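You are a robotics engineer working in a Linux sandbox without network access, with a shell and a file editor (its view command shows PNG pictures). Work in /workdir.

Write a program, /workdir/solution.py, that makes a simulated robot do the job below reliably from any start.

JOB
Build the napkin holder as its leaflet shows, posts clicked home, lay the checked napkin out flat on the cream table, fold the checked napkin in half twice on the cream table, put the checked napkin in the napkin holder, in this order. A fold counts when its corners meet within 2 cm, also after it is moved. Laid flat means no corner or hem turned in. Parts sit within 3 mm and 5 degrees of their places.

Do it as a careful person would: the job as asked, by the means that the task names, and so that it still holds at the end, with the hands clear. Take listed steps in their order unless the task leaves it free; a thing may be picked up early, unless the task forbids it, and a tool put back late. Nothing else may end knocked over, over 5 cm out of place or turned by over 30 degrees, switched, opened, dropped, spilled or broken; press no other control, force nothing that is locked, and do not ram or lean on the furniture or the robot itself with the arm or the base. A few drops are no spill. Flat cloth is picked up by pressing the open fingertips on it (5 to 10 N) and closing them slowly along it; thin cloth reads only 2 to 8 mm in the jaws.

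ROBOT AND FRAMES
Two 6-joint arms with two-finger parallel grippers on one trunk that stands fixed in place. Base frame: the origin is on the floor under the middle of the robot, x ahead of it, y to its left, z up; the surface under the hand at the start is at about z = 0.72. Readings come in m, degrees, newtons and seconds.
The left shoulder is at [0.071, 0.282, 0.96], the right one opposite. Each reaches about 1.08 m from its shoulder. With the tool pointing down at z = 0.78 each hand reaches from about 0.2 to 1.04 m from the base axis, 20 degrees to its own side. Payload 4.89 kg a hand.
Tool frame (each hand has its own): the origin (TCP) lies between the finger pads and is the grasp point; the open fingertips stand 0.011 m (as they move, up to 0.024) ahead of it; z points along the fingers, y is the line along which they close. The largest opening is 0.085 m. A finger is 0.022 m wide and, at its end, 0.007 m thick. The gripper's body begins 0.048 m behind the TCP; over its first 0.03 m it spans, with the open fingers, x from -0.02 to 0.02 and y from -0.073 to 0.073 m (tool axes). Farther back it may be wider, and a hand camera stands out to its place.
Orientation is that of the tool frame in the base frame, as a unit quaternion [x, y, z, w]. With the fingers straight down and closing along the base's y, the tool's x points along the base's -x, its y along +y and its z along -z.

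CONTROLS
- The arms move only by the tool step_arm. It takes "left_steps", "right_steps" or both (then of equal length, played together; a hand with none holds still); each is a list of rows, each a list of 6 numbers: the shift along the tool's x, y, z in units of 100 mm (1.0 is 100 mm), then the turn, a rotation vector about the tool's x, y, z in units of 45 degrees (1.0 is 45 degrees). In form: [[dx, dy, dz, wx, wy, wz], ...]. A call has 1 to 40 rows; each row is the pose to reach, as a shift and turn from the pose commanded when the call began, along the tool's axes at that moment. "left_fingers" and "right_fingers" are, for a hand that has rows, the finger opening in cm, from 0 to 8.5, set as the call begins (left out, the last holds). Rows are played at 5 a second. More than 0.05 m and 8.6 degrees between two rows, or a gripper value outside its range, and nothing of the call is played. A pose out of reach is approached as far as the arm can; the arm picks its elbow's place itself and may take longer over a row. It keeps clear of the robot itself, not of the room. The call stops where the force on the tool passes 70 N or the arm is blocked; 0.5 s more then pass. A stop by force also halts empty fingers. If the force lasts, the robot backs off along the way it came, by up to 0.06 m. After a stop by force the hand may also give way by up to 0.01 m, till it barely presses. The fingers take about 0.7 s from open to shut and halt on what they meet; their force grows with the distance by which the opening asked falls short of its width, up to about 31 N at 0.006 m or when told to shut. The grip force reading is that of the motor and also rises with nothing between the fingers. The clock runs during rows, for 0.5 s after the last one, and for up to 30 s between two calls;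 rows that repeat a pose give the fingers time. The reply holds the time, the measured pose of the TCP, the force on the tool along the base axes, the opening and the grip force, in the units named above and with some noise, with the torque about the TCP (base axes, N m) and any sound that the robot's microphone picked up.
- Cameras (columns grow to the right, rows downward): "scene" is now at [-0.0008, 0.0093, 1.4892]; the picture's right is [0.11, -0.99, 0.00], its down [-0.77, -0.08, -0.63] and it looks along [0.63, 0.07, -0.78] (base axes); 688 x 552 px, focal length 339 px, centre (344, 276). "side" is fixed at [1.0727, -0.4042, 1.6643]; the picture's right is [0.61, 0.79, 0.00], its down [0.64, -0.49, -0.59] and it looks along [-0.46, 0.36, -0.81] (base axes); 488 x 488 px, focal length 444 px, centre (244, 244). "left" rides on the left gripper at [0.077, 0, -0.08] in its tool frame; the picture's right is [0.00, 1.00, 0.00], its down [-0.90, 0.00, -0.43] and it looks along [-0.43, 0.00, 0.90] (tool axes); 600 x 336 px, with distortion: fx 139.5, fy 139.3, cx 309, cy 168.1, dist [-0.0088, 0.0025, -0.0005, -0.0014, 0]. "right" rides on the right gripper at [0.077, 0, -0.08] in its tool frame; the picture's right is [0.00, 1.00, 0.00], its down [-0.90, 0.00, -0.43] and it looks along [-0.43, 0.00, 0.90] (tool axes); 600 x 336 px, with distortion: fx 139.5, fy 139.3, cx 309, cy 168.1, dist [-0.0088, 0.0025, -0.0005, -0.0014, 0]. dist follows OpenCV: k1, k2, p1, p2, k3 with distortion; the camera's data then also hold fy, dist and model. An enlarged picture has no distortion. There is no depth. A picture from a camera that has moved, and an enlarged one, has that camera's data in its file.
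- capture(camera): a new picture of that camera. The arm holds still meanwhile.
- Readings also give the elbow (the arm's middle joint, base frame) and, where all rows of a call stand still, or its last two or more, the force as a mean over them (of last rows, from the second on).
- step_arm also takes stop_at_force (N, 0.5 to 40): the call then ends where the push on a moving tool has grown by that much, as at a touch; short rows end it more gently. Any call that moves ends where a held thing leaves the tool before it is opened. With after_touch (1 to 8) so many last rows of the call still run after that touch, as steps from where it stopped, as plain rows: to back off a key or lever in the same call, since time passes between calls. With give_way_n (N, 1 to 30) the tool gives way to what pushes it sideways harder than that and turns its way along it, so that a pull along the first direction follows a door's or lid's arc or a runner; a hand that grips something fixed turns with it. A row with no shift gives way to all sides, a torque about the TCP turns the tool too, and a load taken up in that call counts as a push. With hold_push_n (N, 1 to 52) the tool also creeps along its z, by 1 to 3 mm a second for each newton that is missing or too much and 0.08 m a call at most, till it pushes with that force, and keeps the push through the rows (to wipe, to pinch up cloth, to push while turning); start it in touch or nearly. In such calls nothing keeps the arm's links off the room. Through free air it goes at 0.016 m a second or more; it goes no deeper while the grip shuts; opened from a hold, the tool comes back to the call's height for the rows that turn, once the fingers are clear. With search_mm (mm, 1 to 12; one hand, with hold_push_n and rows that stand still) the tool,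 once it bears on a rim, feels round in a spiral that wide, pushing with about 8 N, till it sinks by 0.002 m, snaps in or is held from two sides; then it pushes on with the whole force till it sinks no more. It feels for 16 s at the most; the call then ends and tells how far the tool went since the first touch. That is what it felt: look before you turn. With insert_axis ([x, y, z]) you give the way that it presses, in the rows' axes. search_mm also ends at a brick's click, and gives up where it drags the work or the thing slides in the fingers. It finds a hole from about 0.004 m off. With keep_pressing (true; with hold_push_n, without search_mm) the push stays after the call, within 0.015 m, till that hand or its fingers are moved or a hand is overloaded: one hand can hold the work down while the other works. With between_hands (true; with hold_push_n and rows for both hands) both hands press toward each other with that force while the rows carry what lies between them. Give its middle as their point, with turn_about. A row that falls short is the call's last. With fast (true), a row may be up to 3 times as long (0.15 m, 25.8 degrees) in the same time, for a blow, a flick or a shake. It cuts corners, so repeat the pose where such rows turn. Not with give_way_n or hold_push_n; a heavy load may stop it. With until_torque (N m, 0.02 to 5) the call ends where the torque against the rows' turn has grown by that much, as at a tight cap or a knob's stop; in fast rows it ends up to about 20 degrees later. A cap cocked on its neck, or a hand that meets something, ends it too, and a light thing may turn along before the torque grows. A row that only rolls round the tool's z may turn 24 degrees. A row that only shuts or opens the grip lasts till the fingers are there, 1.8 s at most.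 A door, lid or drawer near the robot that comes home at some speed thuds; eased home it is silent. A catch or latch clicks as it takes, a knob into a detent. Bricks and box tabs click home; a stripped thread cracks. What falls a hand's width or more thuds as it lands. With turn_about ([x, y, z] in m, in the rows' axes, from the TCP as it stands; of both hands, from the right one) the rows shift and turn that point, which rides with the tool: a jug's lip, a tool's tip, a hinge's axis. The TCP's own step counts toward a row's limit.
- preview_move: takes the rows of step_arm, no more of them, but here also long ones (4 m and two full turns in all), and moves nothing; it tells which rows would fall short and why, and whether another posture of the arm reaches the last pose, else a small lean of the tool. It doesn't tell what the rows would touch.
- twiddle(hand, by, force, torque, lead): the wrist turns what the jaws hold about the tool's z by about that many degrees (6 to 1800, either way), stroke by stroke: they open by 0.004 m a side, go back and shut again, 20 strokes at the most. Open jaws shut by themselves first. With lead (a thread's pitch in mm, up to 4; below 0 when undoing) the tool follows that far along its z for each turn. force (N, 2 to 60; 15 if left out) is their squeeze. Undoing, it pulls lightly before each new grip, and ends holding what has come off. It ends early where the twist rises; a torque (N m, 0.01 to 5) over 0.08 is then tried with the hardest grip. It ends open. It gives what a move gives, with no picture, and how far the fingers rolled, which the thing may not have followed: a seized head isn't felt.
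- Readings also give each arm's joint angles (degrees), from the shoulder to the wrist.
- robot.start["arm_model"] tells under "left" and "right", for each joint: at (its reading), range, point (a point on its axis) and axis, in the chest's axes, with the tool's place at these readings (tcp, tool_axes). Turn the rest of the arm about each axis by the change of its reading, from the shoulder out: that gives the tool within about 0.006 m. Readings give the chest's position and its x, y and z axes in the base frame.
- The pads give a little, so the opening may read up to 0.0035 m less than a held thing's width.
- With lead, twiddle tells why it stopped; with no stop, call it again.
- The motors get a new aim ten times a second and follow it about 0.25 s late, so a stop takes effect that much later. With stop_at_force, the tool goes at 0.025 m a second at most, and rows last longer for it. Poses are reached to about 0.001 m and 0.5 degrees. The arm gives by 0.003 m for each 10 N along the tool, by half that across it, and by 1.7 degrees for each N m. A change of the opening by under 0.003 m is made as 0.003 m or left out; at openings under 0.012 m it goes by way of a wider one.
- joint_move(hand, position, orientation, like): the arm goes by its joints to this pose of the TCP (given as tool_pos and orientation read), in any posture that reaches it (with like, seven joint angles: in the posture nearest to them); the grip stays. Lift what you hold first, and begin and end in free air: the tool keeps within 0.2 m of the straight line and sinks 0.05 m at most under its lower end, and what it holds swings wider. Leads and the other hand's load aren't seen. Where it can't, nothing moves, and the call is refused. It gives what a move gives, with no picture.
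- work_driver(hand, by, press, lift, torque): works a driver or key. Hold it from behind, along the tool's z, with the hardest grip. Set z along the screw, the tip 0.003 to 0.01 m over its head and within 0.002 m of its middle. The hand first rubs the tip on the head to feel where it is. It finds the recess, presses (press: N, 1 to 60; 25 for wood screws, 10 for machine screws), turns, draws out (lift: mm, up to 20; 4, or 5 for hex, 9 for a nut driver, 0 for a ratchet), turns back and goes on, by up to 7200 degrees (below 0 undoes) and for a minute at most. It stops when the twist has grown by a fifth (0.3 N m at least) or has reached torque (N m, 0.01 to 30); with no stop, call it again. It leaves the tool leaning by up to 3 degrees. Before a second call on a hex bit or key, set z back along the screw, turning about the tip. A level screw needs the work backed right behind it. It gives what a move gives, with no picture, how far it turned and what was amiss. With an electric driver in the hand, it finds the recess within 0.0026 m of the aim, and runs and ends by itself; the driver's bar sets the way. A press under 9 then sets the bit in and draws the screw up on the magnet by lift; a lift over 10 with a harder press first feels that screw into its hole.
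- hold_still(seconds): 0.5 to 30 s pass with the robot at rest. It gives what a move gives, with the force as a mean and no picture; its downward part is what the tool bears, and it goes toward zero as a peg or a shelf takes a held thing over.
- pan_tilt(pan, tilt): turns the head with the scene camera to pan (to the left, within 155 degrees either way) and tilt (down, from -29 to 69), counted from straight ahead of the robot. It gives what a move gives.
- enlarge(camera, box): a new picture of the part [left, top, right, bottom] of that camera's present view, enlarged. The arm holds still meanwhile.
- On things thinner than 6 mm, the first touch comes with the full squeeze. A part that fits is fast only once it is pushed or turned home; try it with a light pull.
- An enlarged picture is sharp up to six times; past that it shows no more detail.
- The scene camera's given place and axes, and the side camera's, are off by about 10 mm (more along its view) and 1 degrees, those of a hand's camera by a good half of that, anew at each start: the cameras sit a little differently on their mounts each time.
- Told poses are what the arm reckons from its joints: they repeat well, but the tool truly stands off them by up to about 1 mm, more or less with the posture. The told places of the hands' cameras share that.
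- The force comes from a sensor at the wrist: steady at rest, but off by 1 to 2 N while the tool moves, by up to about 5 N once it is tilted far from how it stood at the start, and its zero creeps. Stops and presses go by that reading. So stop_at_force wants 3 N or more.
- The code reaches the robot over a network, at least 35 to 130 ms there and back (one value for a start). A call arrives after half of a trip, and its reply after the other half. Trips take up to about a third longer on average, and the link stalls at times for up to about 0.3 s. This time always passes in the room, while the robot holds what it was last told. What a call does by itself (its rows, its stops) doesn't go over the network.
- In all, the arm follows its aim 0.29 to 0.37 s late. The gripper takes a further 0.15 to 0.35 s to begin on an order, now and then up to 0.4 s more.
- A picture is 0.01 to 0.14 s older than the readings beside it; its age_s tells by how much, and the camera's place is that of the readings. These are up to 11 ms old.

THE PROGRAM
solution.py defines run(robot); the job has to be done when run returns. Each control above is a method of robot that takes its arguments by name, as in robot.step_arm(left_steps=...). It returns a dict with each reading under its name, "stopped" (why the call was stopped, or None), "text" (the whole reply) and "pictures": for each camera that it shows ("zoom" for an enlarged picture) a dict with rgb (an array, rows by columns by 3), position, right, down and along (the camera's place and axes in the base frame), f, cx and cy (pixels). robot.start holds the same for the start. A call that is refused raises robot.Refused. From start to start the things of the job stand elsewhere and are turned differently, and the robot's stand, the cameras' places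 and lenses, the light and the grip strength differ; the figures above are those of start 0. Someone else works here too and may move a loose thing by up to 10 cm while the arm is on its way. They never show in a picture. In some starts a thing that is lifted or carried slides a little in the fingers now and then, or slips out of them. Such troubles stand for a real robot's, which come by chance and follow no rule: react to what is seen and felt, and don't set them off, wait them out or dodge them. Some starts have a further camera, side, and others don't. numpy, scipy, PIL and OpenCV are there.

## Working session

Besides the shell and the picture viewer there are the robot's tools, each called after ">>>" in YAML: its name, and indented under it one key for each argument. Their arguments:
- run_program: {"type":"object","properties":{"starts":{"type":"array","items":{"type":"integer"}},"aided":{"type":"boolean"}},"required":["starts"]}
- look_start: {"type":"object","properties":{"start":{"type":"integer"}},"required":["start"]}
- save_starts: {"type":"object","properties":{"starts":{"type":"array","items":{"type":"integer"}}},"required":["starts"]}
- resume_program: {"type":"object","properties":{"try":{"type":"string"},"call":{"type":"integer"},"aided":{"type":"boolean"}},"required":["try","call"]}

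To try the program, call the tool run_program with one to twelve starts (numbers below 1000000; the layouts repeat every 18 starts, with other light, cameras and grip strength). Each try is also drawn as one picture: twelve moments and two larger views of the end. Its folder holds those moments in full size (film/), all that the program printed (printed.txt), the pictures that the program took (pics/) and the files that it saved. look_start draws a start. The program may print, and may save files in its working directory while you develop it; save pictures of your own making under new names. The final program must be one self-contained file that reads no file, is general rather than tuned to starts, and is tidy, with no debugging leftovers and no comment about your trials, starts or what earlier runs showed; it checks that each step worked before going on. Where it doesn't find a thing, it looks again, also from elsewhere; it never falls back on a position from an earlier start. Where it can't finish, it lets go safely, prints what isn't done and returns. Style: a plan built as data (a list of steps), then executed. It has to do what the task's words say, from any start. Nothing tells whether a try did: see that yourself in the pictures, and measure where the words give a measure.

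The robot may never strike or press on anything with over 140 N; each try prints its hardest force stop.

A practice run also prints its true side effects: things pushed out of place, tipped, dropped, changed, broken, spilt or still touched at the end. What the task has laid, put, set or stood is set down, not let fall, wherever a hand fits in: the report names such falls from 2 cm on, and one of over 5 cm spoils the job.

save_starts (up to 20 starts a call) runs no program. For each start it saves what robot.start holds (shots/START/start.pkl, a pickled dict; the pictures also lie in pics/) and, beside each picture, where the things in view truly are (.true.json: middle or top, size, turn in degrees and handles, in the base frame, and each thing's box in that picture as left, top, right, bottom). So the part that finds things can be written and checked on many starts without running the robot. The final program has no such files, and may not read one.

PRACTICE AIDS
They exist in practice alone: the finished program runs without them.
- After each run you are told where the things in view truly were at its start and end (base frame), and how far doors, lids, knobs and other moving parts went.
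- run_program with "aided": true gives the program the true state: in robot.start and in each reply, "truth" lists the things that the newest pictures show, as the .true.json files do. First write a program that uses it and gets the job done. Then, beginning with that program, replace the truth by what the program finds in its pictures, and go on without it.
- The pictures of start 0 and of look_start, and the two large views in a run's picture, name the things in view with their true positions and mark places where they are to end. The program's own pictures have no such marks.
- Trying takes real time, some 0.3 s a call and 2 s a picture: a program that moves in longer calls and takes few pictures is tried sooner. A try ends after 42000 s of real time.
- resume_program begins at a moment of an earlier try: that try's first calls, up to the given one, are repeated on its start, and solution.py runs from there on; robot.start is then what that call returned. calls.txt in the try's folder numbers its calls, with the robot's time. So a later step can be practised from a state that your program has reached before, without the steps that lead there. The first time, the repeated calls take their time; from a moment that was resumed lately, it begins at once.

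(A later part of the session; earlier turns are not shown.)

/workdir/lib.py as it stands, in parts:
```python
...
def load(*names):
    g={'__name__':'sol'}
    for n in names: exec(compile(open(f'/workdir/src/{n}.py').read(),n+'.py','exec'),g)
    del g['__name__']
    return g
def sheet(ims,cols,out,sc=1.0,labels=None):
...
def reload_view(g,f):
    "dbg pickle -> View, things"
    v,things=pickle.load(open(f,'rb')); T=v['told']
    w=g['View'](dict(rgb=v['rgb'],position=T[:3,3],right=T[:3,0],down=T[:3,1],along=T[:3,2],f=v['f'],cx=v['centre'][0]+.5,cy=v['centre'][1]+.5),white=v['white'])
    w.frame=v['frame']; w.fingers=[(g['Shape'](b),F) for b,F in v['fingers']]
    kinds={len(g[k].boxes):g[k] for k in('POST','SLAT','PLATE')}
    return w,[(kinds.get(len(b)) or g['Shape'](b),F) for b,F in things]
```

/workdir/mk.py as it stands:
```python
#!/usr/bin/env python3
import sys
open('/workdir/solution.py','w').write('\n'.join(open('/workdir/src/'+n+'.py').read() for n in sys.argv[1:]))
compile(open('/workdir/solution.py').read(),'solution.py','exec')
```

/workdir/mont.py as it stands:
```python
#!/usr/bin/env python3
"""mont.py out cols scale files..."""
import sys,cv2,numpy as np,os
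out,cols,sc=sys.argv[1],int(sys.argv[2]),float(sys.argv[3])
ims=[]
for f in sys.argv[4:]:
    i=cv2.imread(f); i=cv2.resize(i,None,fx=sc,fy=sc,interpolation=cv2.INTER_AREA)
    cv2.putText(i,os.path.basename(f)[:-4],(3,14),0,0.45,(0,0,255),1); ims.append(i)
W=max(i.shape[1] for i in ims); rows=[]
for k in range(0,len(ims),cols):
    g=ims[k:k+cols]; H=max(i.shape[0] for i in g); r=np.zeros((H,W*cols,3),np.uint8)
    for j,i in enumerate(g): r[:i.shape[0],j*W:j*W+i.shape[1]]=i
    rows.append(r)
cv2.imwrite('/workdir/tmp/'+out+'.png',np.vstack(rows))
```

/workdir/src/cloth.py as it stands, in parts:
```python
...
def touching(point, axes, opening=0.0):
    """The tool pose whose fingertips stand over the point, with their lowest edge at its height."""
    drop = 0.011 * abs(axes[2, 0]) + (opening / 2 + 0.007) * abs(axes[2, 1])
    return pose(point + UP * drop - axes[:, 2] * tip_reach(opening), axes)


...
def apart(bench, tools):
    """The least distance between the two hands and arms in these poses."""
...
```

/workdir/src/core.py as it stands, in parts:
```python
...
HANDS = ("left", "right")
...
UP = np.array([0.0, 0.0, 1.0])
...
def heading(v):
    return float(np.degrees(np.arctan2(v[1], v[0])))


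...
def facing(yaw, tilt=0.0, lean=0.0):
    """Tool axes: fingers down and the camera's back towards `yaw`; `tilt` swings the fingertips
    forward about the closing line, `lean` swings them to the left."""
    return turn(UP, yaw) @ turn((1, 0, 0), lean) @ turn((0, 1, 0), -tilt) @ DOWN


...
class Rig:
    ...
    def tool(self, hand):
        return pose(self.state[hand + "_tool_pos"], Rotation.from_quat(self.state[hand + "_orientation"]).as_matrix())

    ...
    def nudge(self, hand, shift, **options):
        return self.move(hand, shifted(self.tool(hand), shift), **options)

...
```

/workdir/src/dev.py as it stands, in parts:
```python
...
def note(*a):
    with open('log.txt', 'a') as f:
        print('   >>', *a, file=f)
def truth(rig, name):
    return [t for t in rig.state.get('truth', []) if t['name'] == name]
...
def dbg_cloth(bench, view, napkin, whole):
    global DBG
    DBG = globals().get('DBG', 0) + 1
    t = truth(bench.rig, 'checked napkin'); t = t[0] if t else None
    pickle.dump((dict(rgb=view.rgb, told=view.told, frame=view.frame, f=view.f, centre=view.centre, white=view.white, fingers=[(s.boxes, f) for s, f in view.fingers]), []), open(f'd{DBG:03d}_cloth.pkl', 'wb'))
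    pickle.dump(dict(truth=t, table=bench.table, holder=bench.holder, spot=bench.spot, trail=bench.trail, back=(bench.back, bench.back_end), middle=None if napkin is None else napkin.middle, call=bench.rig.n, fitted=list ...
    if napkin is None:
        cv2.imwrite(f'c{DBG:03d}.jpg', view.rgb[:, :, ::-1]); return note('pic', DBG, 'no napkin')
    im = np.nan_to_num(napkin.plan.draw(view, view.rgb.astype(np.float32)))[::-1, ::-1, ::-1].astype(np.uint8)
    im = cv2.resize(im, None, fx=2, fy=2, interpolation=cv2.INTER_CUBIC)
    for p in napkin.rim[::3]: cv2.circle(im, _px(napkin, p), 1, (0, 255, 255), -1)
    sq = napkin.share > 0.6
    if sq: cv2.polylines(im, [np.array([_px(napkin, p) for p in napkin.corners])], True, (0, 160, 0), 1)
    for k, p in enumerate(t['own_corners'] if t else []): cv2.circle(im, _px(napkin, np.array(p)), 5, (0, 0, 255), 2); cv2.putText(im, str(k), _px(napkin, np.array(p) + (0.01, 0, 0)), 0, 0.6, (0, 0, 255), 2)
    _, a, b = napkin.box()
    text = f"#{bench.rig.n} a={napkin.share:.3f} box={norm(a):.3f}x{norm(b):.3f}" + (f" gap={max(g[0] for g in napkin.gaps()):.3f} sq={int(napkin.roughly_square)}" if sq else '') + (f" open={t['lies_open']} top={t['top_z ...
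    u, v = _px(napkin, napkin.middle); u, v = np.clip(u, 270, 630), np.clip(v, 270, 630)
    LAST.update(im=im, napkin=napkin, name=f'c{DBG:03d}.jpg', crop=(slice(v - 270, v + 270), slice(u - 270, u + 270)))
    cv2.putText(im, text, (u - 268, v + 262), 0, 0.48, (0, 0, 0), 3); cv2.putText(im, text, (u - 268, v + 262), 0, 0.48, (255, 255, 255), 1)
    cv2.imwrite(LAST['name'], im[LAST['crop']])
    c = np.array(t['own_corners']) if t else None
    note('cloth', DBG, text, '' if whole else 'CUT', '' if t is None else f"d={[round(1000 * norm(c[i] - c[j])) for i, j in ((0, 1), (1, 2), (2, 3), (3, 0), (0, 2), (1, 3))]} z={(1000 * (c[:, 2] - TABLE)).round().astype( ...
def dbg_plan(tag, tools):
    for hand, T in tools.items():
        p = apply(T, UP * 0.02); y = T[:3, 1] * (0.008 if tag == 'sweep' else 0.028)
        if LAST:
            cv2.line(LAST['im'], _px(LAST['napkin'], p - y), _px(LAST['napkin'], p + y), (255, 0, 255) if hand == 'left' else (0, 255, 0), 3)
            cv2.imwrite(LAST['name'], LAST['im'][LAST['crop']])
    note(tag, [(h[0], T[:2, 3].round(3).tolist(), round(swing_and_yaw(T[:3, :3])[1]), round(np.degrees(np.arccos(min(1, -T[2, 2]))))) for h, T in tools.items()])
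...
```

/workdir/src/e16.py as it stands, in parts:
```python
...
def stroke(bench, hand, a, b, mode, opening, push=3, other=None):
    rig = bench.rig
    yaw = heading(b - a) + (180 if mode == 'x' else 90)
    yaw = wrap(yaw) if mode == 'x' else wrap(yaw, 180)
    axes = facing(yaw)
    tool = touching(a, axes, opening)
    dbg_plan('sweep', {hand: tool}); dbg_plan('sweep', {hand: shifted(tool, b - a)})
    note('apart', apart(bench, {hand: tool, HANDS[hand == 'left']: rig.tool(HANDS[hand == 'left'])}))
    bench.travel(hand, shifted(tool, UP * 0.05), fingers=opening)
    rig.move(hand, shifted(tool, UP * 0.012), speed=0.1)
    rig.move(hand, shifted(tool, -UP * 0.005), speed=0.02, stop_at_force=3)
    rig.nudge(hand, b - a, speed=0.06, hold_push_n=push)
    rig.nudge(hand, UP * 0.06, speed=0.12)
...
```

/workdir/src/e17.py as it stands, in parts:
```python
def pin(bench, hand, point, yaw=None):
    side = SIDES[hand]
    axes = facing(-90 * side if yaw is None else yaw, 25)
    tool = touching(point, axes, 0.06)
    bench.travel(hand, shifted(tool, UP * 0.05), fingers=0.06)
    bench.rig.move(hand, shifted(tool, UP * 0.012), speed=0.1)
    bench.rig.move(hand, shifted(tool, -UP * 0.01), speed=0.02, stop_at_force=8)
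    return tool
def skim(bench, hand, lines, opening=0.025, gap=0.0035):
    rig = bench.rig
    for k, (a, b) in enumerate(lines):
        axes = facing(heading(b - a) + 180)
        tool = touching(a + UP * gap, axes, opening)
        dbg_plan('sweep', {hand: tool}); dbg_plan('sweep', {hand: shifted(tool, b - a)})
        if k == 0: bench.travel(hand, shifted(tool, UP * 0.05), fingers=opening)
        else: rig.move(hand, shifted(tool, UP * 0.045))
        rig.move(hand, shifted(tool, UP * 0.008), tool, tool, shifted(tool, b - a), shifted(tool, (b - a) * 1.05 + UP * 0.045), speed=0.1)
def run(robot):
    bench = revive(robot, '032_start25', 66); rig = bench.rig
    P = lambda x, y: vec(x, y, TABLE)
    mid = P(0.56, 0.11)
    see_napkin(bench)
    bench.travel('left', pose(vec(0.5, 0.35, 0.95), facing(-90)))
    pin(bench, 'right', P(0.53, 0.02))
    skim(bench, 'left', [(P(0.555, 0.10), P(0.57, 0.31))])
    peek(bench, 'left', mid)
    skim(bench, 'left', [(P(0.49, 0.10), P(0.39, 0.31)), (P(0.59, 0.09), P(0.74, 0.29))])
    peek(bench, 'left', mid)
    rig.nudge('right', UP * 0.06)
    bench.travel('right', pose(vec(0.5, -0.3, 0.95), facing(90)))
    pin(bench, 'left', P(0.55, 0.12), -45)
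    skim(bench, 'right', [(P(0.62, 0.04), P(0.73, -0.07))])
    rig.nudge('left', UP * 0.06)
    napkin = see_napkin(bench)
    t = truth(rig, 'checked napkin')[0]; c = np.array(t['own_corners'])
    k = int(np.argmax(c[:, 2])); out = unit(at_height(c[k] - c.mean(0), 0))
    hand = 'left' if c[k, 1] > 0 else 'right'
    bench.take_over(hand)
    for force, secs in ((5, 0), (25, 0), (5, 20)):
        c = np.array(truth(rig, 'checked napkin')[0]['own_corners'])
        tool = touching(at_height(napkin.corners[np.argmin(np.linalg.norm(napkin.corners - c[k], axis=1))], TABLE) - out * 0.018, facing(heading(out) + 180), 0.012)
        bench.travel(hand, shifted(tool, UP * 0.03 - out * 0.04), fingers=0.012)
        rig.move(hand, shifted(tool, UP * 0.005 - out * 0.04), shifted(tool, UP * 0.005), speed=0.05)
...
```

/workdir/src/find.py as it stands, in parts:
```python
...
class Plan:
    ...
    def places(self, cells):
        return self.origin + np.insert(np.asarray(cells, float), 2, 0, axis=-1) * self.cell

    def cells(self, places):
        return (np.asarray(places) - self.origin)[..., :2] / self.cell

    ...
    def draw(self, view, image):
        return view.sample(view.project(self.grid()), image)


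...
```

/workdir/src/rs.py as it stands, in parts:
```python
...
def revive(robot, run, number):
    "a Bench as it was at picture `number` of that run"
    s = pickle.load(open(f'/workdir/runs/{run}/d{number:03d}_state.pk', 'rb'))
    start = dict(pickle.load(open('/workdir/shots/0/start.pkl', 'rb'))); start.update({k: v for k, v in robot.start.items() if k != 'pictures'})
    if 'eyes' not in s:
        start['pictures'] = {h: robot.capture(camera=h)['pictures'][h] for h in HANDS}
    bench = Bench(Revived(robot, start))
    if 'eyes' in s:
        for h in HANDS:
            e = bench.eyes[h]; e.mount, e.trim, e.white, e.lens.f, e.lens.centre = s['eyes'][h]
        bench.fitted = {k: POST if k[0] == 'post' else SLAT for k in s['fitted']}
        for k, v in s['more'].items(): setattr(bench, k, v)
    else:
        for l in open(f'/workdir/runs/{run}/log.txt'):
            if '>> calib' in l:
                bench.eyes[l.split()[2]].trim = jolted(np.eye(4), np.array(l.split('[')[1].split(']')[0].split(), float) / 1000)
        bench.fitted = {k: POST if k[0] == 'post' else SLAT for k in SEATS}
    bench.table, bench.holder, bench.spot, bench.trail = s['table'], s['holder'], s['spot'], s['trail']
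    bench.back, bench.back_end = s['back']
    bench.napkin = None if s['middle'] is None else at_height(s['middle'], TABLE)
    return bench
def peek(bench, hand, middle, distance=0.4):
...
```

>>> resume_program:
  try: "032_start25"
  call: 317
  aided: true

```text
start 25: the program ran to its end; ended at 735 s after 50 calls; force stops 0; side effects: none; picture: runs/035_start25/film.png
truly, at the start (base frame, m): oak slat middle [0.28, -0.111, 0.736], turned -94.0 degrees; oak slat middle [0.234, -0.118, 0.736], turned 96.0 degrees; oak slat middle [0.431, -0.274, 0.736], turned -1.0 degrees; oak slat middle [0.463, -0.315, 0.736], turned 0.0 degrees; grooved post middle [0.349, -0.465, 0.735], turned 113.0 degrees; grooved post middle [0.281, -0.339, 0.735], turned -110.0 degrees; grooved post middle [0.453, -0.394, 0.735], turned -45.0 degrees; grooved post middle [0.252, -0.271, 0.735], turned 173.0 degrees; checked napkin middle [0.447, 0.315, 0.741], its own corners [[0.399, 0.328, 0.722], [0.473, 0.229, 0.721], [0.461, 0.373, 0.746], [0.404, 0.431, 0.722]], 21% lying open; cream table top [0.535, -0.42, 0.72], turned -90.0 degrees; napkin holder top [0.44, -0.105, 0.732], turned -90.0 degrees; napkin holder leaflet middle [0.684, -0.355, 0.853], turned -91.0 degrees; napkin holder middle [0.44, -0.105, 0.73], turned -90.0 degrees
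truly, at the end (base frame, m): oak slat middle [0.437, -0.249, 0.76], turned -180.0 degrees; oak slat middle [0.437, -0.47, 0.76], turned -180.0 degrees; oak slat middle [0.327, -0.36, 0.76], turned -90.0 degrees; oak slat middle [0.546, -0.358, 0.76], turned 90.0 degrees; grooved post middle [0.548, -0.469, 0.756], turned -180.0 degrees; grooved post middle [0.326, -0.25, 0.756], turned 1.0 degrees; grooved post middle [0.546, -0.249, 0.756], turned -179.0 degrees; grooved post middle [0.328, -0.47, 0.756], turned 90.0 degrees; checked napkin middle [0.459, 0.24, 0.723], its own corners [[0.252, 0.168, 0.723], [0.418, 0.394, 0.721], [0.52, 0.316, 0.721], [0.544, 0.028, 0.73]], 79% lying open; cream table top [0.535, -0.42, 0.72], turned -90.0 degrees; napkin holder top [0.437, -0.36, 0.732], turned -90.0 degrees; child t-shirt middle [0.457, -0.85, 0.742], its own corners (two of the hem, then the upper outer ends) [[0.407, -0.873, 0.723], [0.461, -0.844, 0.722], [0.49, -0.912, 0.721], [0.413, -0.735, 0.722]], the middle of its top edge [0.502, -0.815, 0.722], 22% lying open
```

```bash
cd /workdir; d=$(ls -d runs/* | tail -1); grep -E "cloth|stopped" $d/log.txt | cut -c1-170; ./mont.py out 4 0.7 $d/c[0-9]*.jpg
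```

```text
   >> cloth 1 #2 a=0.647 box=0.330x0.247 gap=0.095 sq=0 open=0.61 top=0.783  d=[259, 209, 93, 274, 281, 284] z=[2, 50, 19, 14]
#6 t=616.0 real=12 step_arm {'stop_at_force': 8, 'right_steps': 6} | r [0.5309, 0.0123, 0.7426] F[-1.3, -2.1, 4.2] o=0.0592 g=1.3 stopped in row 6 (right hand): the force
   >> cloth 2 #10 a=0.761 box=0.333x0.328 gap=0.093 sq=1 open=0.73 top=0.751  d=[280, 97, 223, 273, 313, 281] z=[1, 23, 1, 15]
   >> cloth 3 #16 a=0.581 box=0.339x0.228 open=0.71 top=0.741 CUT d=[268, 123, 196, 251, 292, 284] z=[2, 1, 1, 7]
#21 t=655.3 real=89 step_arm {'stop_at_force': 8, 'left_steps': 6} | l [0.5447, 0.1259, 0.7428] F[1.4, -0.6, 2.9] o=0.0605 g=0.2 stopped in row 6 (left hand): the force o
   >> cloth 4 #27 a=0.715 box=0.317x0.305 gap=0.098 sq=0 open=0.71 top=0.741 CUT d=[268, 123, 196, 251, 292, 284] z=[2, 1, 1, 8]
   >> cloth 5 #29 a=0.752 box=0.322x0.306 gap=0.097 sq=1 open=0.71 top=0.741  d=[268, 123, 196, 251, 292, 284] z=[2, 1, 1, 8]
#32 t=682.1 real=132 step_arm {'stop_at_force': 5, 'left_steps': 5} | l [0.5238, 0.0635, 0.7457] F[0.7, -0.1, 1.3] o=0.012 g=0.0 stopped in row 3 (left hand): the force o
   >> cloth 6 #35 a=0.599 box=0.350x0.228 open=0.73 top=0.741 CUT d=[269, 124, 260, 300, 294, 354] z=[2, 1, 1, 18]
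#38 t=695.8 real=156 step_arm {'stop_at_force': 25, 'left_steps': 5} | l [0.5251, 0.0624, 0.7452] F[-0.4, 0.7, 1.3] o=0.012 g=0.0 stopped in row 5 (left hand): the force 
   >> cloth 7 #41 a=0.671 box=0.363x0.236 gap=0.101 sq=0 open=0.79 top=0.741 CUT d=[280, 128, 288, 324, 306, 387] z=[3, 1, 1, 7]
#44 t=709.2 real=174 step_arm {'stop_at_force': 5, 'left_steps': 5} | l [0.5247, 0.0622, 0.7456] F[-1.3, 0.7, 0.7] o=0.0115 g=0.1 stopped in row 3 (left hand): the force 
   >> cloth 8 #48 a=0.671 box=0.364x0.235 gap=0.101 sq=0 open=0.79 top=0.741 CUT d=[280, 128, 289, 324, 306, 387] z=[3, 1, 1, 10]
```

View /workdir/tmp/out.png

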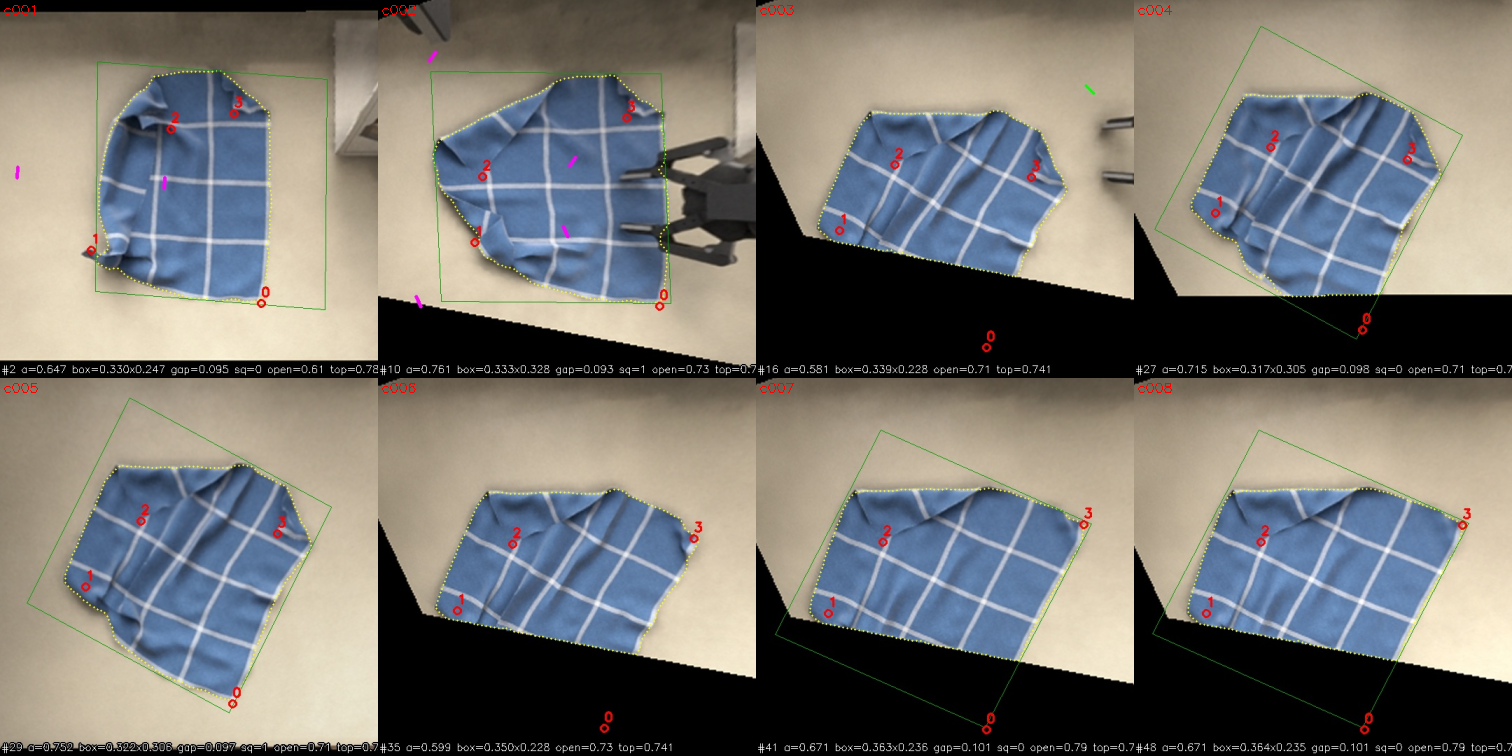

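```bash
cd /workdir; python3 - <<'E'
s=open('src/e17.py').read()
s=s.replace("yaw is None else yaw, 25)","yaw is None else yaw, 0)").replace("stop_at_force=8)\n    return tool","stop_at_force=8)\n    bench.rig.nudge(hand, -UP * 0.004, rest=1)\n    return tool").replace("touching(point, axes, 0.06)","touching(point, axes, 0.07)").replace("fingers=0.06)","fingers=0.07)")
s=s.replace("axes = facing(heading(b - a) + 180)","axes = facing(heading(b - a) + 180, 20)")
s=s.replace("P(0.53, 0.02))","P(0.53, 0.0))")
s=s.replace("        dbg_plan('sweep', {hand: tool});","        note('apart', apart(bench, {hand: tool, HANDS[hand == 'left']: rig.tool(HANDS[hand == 'left'])}))\n        dbg_plan('sweep', {hand: tool});")
s=s[:s.index("    t = truth(rig, 'checked")]
s=s.replace("P(0.55, 0.12), -45","P(0.54, 0.13), -45")
s=s.replace("    skim(bench, 'left', [(P(0.49, 0.10), P(0.39, 0.31)), (P(0.59, 0.09), P(0.74, 0.29))])\n","    skim(bench, 'left', [(P(0.49, 0.10), P(0.39, 0.31))])\n    peek(bench, 'left', mid)\n    skim(bench, 'left', [(P(0.59, 0.09), P(0.74, 0.29))])\n")
open('src/e17.py','w').write(s)
E
./mk.py core eye fit find outline bench build cloth dev rs e17
```

```text
(no output)
```

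>>> resume_program:
  try: "032_start25"
  call: 317
  aided: true

```text
start 25: the program ran to its end; ended at 681 s after 35 calls; force stops 0; side effects: none; picture: runs/036_start25/film.png
truly, at the start (base frame, m): oak slat middle [0.28, -0.111, 0.736], turned -94.0 degrees; oak slat middle [0.234, -0.118, 0.736], turned 96.0 degrees; oak slat middle [0.431, -0.274, 0.736], turned -1.0 degrees; oak slat middle [0.463, -0.315, 0.736], turned 0.0 degrees; grooved post middle [0.349, -0.465, 0.735], turned 113.0 degrees; grooved post middle [0.281, -0.339, 0.735], turned -110.0 degrees; grooved post middle [0.453, -0.394, 0.735], turned -45.0 degrees; grooved post middle [0.252, -0.271, 0.735], turned 173.0 degrees; checked napkin middle [0.447, 0.315, 0.741], its own corners [[0.399, 0.328, 0.722], [0.473, 0.229, 0.721], [0.461, 0.373, 0.746], [0.404, 0.431, 0.722]], 21% lying open; cream table top [0.535, -0.42, 0.72], turned -90.0 degrees; napkin holder top [0.44, -0.105, 0.732], turned -90.0 degrees; napkin holder leaflet middle [0.684, -0.355, 0.853], turned -91.0 degrees; napkin holder middle [0.44, -0.105, 0.73], turned -90.0 degrees
truly, at the end (base frame, m): oak slat middle [0.437, -0.249, 0.76], turned -180.0 degrees; oak slat middle [0.437, -0.47, 0.76], turned -180.0 degrees; oak slat middle [0.327, -0.36, 0.76], turned -90.0 degrees; oak slat middle [0.546, -0.358, 0.76], turned 90.0 degrees; grooved post middle [0.548, -0.469, 0.756], turned -180.0 degrees; grooved post middle [0.326, -0.25, 0.756], turned 1.0 degrees; grooved post middle [0.546, -0.249, 0.756], turned -179.0 degrees; grooved post middle [0.328, -0.47, 0.756], turned 90.0 degrees; checked napkin middle [0.588, 0.26, 0.725], its own corners [[0.513,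 0.06, 0.722], [0.488, 0.311, 0.757], [0.626, 0.298, 0.721], [0.722, 0.22, 0.727]], 67% lying open; cream table top [0.535, -0.42, 0.72], turned -90.0 degrees; napkin holder top [0.437, -0.36, 0.732], turned -90.0 degrees; child t-shirt middle [0.457, -0.85, 0.742], its own corners (two of the hem, then the upper outer ends) [[0.407, -0.873, 0.723], [0.461, -0.844, 0.722], [0.49, -0.912, 0.721], [0.413, -0.735, 0.722]], the middle of its top edge [0.502, -0.815, 0.722], 22% lying open
```

```bash
cd /workdir; d=$(ls -d runs/* | tail -1); grep -E "cloth|stopped|apart|'right_steps': 2|'left_steps': 2" $d/log.txt | cut -c1-170; ./mont.py out 3 0.8 $d/c[0-9]*.jpg
```

```text
   >> cloth 1 #2 a=0.648 box=0.330x0.247 gap=0.096 sq=0 open=0.61 top=0.783  d=[259, 209, 93, 274, 281, 284] z=[2, 50, 19, 14]
#5 t=614.3 real=11 step_arm {'right_steps': 2} | r [0.5294, 0.0001, 0.7482] F[0.2, -0.9, 0.5] o=0.0707 g=0.0 
#6 t=616.1 real=16 step_arm {'stop_at_force': 8, 'right_steps': 6} | r [0.5313, 0.0003, 0.7374] F[0.2, -0.6, 3.3] o=0.0695 g=1.1 stopped in row 6 (right hand): the force 
#7 t=617.3 real=20 step_arm {'right_steps': 2} | r [0.5308, 0.0004, 0.7371] F[0.2, -1.9, 10.3] o=0.07 g=2.6 
   >> apart 0.05072893395941963
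   >> cloth 2 #11 a=0.708 box=0.329x0.292 gap=0.112 sq=0 open=0.69 top=0.76  d=[262, 131, 141, 273, 274, 255] z=[1, 38, 1, 15]
   >> apart 0.05612999039531022
#13 t=634.9 real=84 step_arm {'left_steps': 20} | l [0.4165, 0.2563, 0.7497] F[1.7, 0.0, 1.0] o=0.0248 g=0.0 stopped in row 14 (right hand): the held thing left the tool;
   >> cloth 3 #15 a=0.570 box=0.277x0.276 open=0.61 top=0.758 CUT d=[255, 140, 110, 252, 249, 241] z=[2, 38, 2, 7]
   >> apart 0.05231570527816384
#17 t=647.4 real=109 step_arm {'left_steps': 21} | l [0.7517, 0.3075, 0.7946] F[0.5, 0.6, 0.4] o=0.0248 g=0.1 
   >> cloth 4 #19 a=0.696 box=0.326x0.274 gap=0.112 sq=0 open=0.67 top=0.758 CUT d=[255, 143, 124, 262, 263, 253] z=[2, 37, 1, 7]
#20 t=653.4 real=115 step_arm {'right_steps': 2} | r [0.5305, 0.0016, 0.7958] F[-0.2, -0.6, 0.2] o=0.0688 g=0.1 
#23 t=659.5 real=120 step_arm {'left_steps': 2} | l [0.5396, 0.1302, 0.7484] F[-1.0, -0.1, 0.2] o=0.07 g=0.1 
#24 t=661.2 real=125 step_arm {'stop_at_force': 8, 'left_steps': 6} | l [0.5408, 0.1297, 0.7373] F[0.2, 0.0, 1.8] o=0.07 g=0.8 stopped in row 6 (left hand): the force on 
#25 t=662.5 real=130 step_arm {'left_steps': 2} | l [0.5403, 0.1296, 0.7368] F[0.0, -0.6, 8.3] o=0.0712 g=2.6 
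   >> apart 0.06778751803668637
#28 t=670.3 real=161 step_arm {'left_steps': 2} | l [0.54, 0.1299, 0.7919] F[0.3, -0.1, -0.5] o=0.07 g=0.1 stopped in row 2 (left hand): the held thing left the tool; the
#29 t=676.4 real=166 step_arm {'right_steps': 26} | r [0.3315, -0.7505, 1.0808] F[-0.3, 0.0, 0.8] o=0.0248 g=0.0 
   >> cloth 5 #31 a=0.720 box=0.331x0.276 gap=0.105 sq=0 open=0.67 top=0.758  d=[255, 143, 124, 263, 263, 253] z=[2, 37, 1, 7]
   >> cloth 6 #33 a=0.707 box=0.330x0.275 gap=0.110 sq=0 open=0.67 top=0.758  d=[255, 143, 124, 263, 263, 253] z=[2, 37, 1, 7]
```

View /workdir/tmp/out.png

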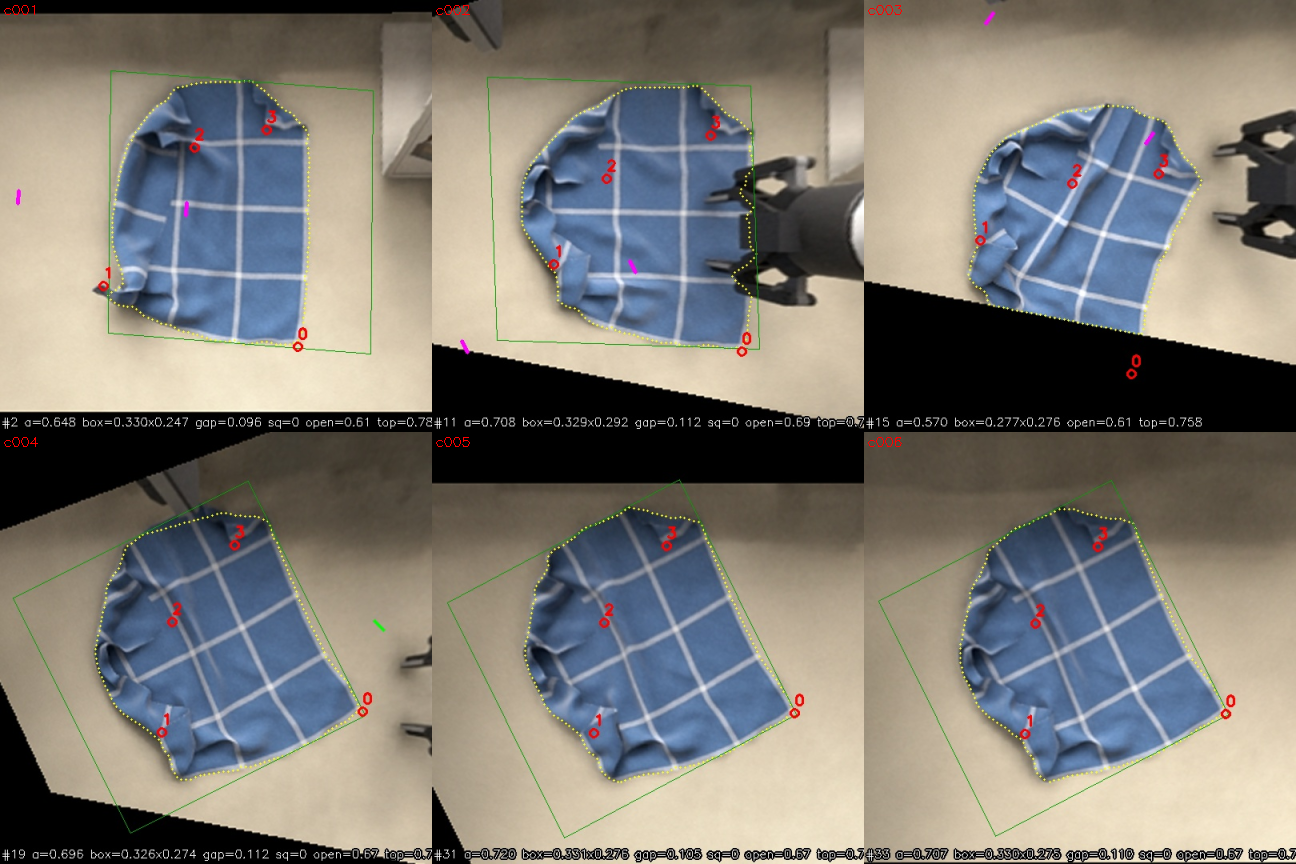

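```bash
cd /workdir
cat > ds.py <<'E'
"""dev: dataset of traced napkins"""
from lib import *
import numpy as np,cv2,glob,pickle,os
g=load('core','eye','fit','find','outline')
def dataset(pattern):
    out=[]
    for f in sorted(glob.glob(pattern)):
        s=pickle.load(open(f.replace('_cloth.pkl','_state.pk'),'rb'))
        if s['middle'] is None or s['truth'] is None: continue
        v,_=reload_view(g,f)
        H=np.linalg.inv(s['holder']) if s['holder'] is not None else None
        n,whole=g['trace'](v,s['middle'],lambda p:(g['inside'](s['table'],p)>-0.02)&(np.abs(g['apply'](H,p)[...,:2]).max(-1)>0.132))
        if n is None or not whole: continue
        out.append((f.split('/')[-2][1:]+':'+os.path.basename(f)[1:4],n,v,np.array(s['truth']['own_corners']),s))
    return out
def ortho(n,v,half=0.21,k=1.5):
    im=np.nan_to_num(n.plan.draw(v,v.rgb.astype(np.float32))); c=n.plan.cells(n.middle).astype(int); h=int(half/n.plan.cell)
    im=cv2.resize(np.ascontiguousarray(im[c[0]-h:c[0]+h,c[1]-h:c[1]+h][::-1,::-1]),None,fx=k,fy=k,interpolation=cv2.INTER_CUBIC).clip(0,255).astype(np.uint8)
    px=lambda p:tuple(((c+h-1-n.plan.cells(p))[::-1]*k+k/2).astype(int).tolist())
    return im,px
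E
python3 - <<'E'
from ds import *
D=dataset('runs/032_start*/d*_cloth.pkl'); print(len(D))
ims=[];L=[]
for name,n,v,c,s in D[::2][:40]:
    im,px=ortho(n,v,k=1)
    for p in n.plan.places(np.argwhere(n.stripes)): 
        u,w=px(p)
        if 0<=u<im.shape[1] and 0<=w<im.shape[0]: im[w,u]=(255,255,0)
    for p in c: cv2.circle(im,px(p),3,(255,0,0),1)
    ims.append(im);L.append(name[6:])
sheet(ims,8,'out',0.92,L)
E
```

```text
132
```

View /workdir/tmp/out.png

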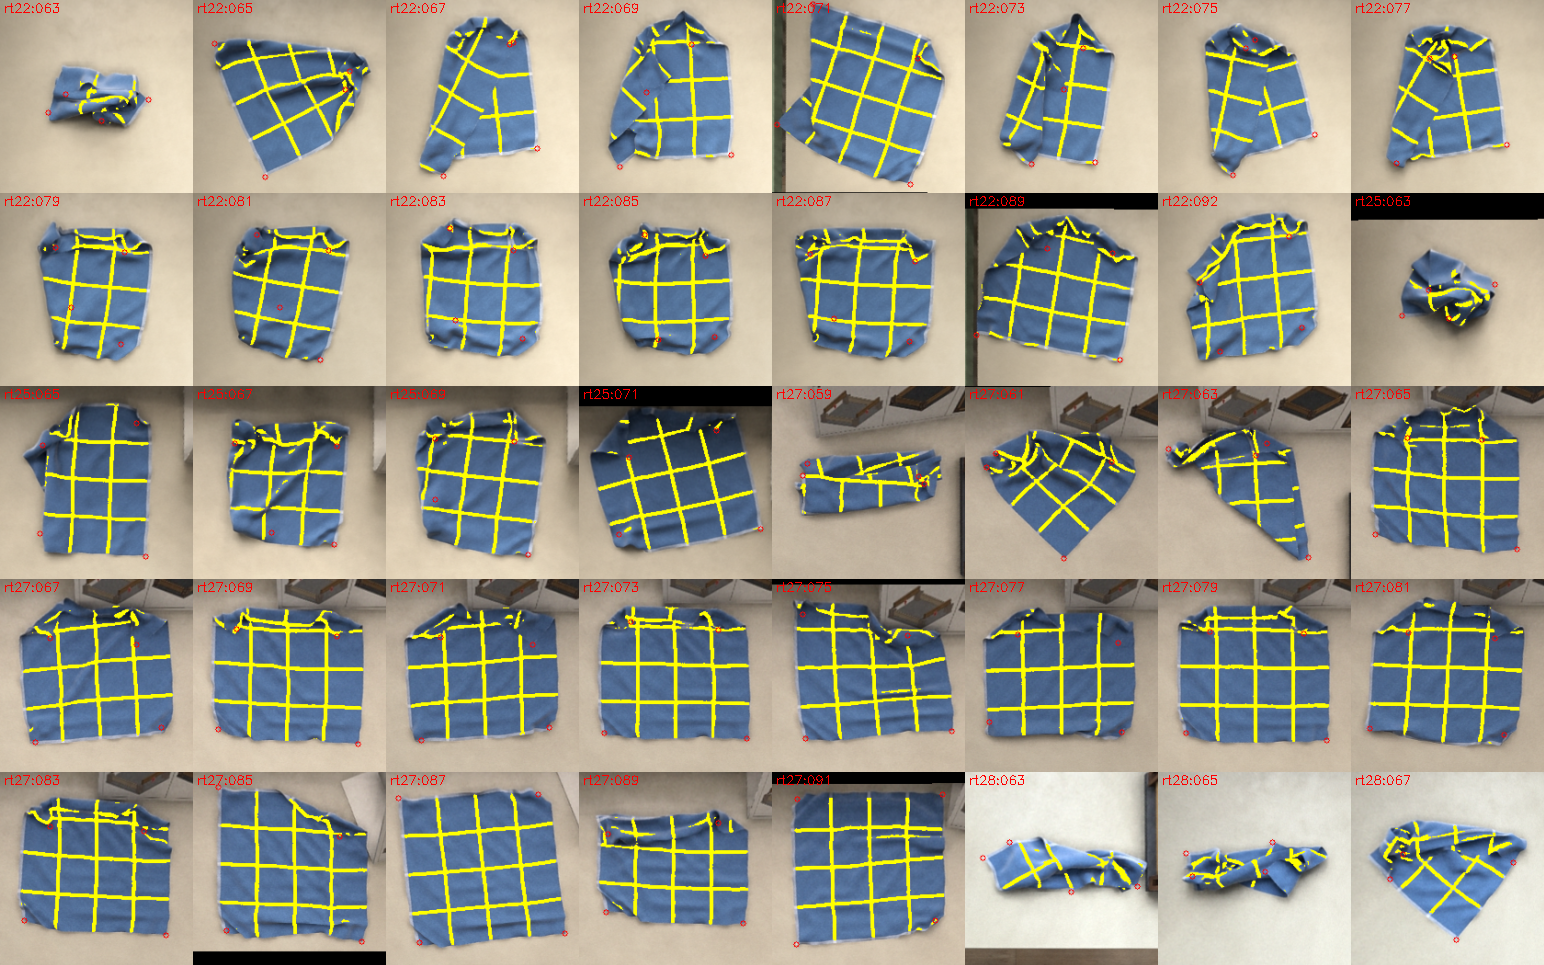

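```bash
cd /workdir; ls runs/032_start31/pics | head -8; python3 - <<'E'
import cv2,glob,numpy as np
from lib import sheet
r=lambda f:cv2.imread(f)[:,:,::-1]
ims=[r(sorted(glob.glob(f'runs/032_start{s}/pics/*.png'))[k]) for s,k in ((31,0),(31,1),(20,0))]
ims+=[r(f) for f in sorted(glob.glob('runs/032_start27/d*_map.jpg'))]
ims+=[r(f'runs/032_start{s}/map.png') for s in (27,25,28)]
sheet(ims,3,'out',0.8)
E
```

```text
000_left.json
000_left.png
000_right.json
000_right.png
000_scene.json
000_scene.png
000_side.json
000_side.png
```

View /workdir/tmp/out.png

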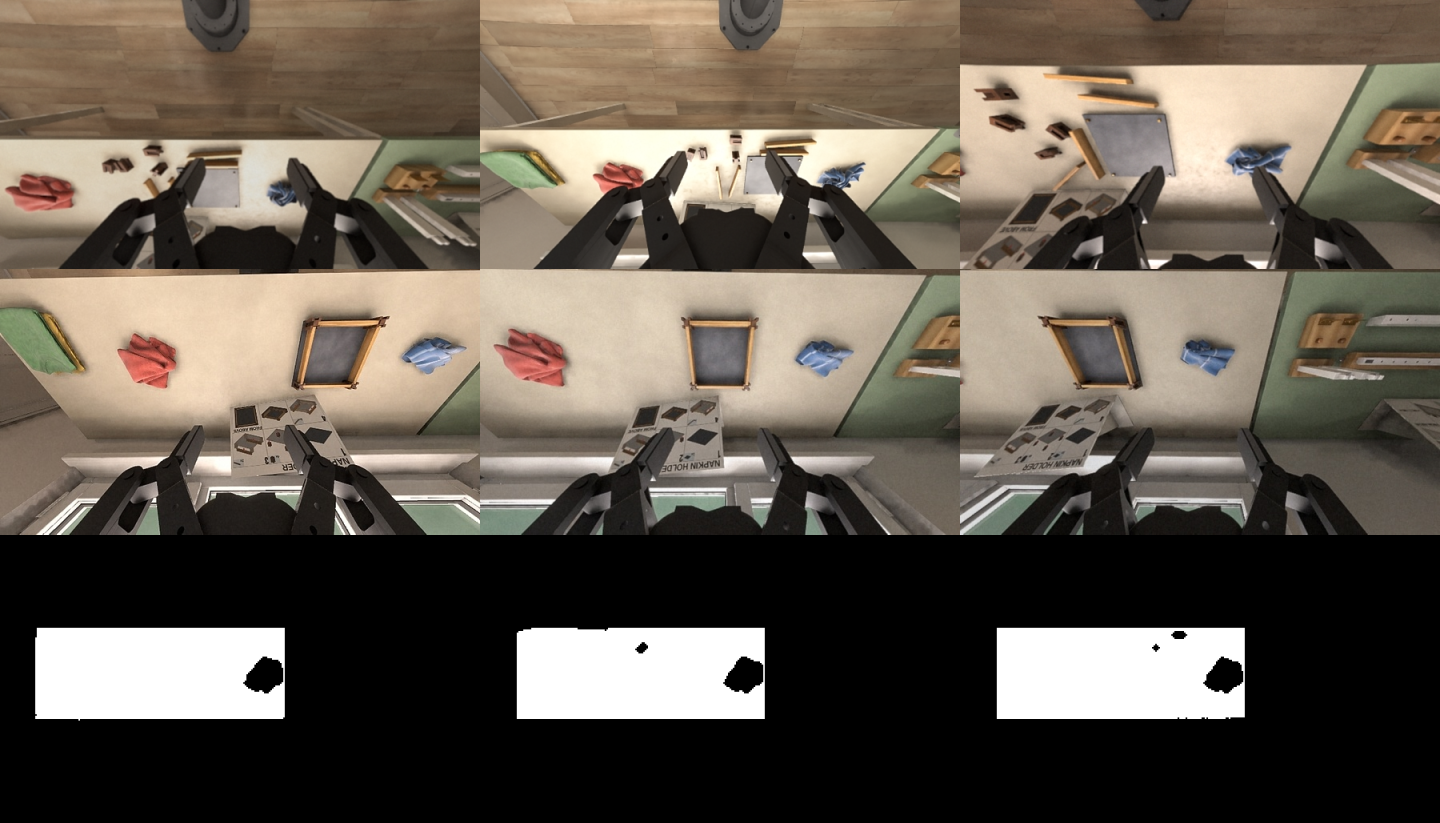

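```bash
cd /workdir; grep -h -B2 "hardest" runs/032_start25/log.txt | cut -c1-130 | head -5; grep -h "hardest" runs/032_start27/log.txt | cut -c1-110 | head -5;  grep -h -B1 "hardest" runs/032_start27/log.txt | grep sweep | head -3; ls runs/032_start31/pics | sed -n 9,14p; python3 - <<'E'
from lib import *
import numpy as np,json,cv2
g=load('core','eye','fit','find','outline')
ims=[]
for s in (31,20):
  for f in sorted(glob.glob(f'runs/032_start{s}/pics/*zoom*.png'))[:3]:
    p=json.load(open(f[:-3]+'json')); p['rgb']=cv2.imread(f)[:,:,::-1].copy()
    v=g['View'](p); w=g['table_white'](v); print(s,f[-14:],w.round(3)); ims.append(p['rgb'])
sheet(ims,3,'out',0.8)
E
```

```text
#489 t=1018.7 real=2725 step_arm {'left_steps': 3} | l [0.7959, 0.0679, 0.7579] F[0.1, -0.2, -3.2] o=0.0835 g=0.0 stopped in row 3
   >> sweep [('l', [0.522, 0.172], -109, 0)]
#490 t=1020.1 real=2726 step_arm {'left_steps': 10, 'left_fingers': 1.4000000000000001} | l [0.7808, 0.07, 0.7777] F[-0.5, -2.3, -
   >> TROUBLE the left hand did not get there: stopped in row 4 (left hand): the force on the tool passed its limit at 79 N (the r
   >> STEP lay the napkin out flat 2726
#394 t=829.9 real=2354 step_arm {'hold_push_n': 6, 'left_steps': 12, 'left_fingers': 8.4} | l [0.7142, 0.1219,
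#395 t=831.2 real=2359 step_arm {'left_steps': 3} | l [0.7156, 0.1216, 0.8022] F[-0.2, -0.4, 0.4] o=0.0634 g=0
#396 t=833.4 real=2360 step_arm {'left_steps': 7, 'left_fingers': 1.4000000000000001} | l [0.5129, 0.1022, 0.8
#397 t=834.5 real=2361 step_arm {'left_steps': 2} | l [0.513, 0.1025, 0.7692] F[-0.5, 0.0, 1.0] o=0.0141 g=0.0
#398 t=836.3 real=2365 step_arm {'stop_at_force': 6, 'left_steps': 5} | l [0.5129, 0.1014, 0.7461] F[-0.5, -0.
   >> sweep [('l', [0.513, 0.102], -85, 0)]
   >> sweep [('l', [0.675, 0.013], -128, 0)]
   >> sweep [('l', [0.698, -0.006], -128, 0)]
005_zoom.json
005_zoom.png
007_zoom.json
007_zoom.png
009_zoom.json
009_zoom.png
31 s/005_zoom.png [ 0.014  0.02  -0.034]
31 s/007_zoom.png [ 0.091  0.006 -0.097]
31 s/009_zoom.png [ 0.023  0.021 -0.044]
20 s/005_zoom.png [ 0.021 -0.002 -0.019]
20 s/007_zoom.png [ 0.069 -0.013 -0.055]
20 s/010_zoom.png [ 0.016 -0.001 -0.016]
```

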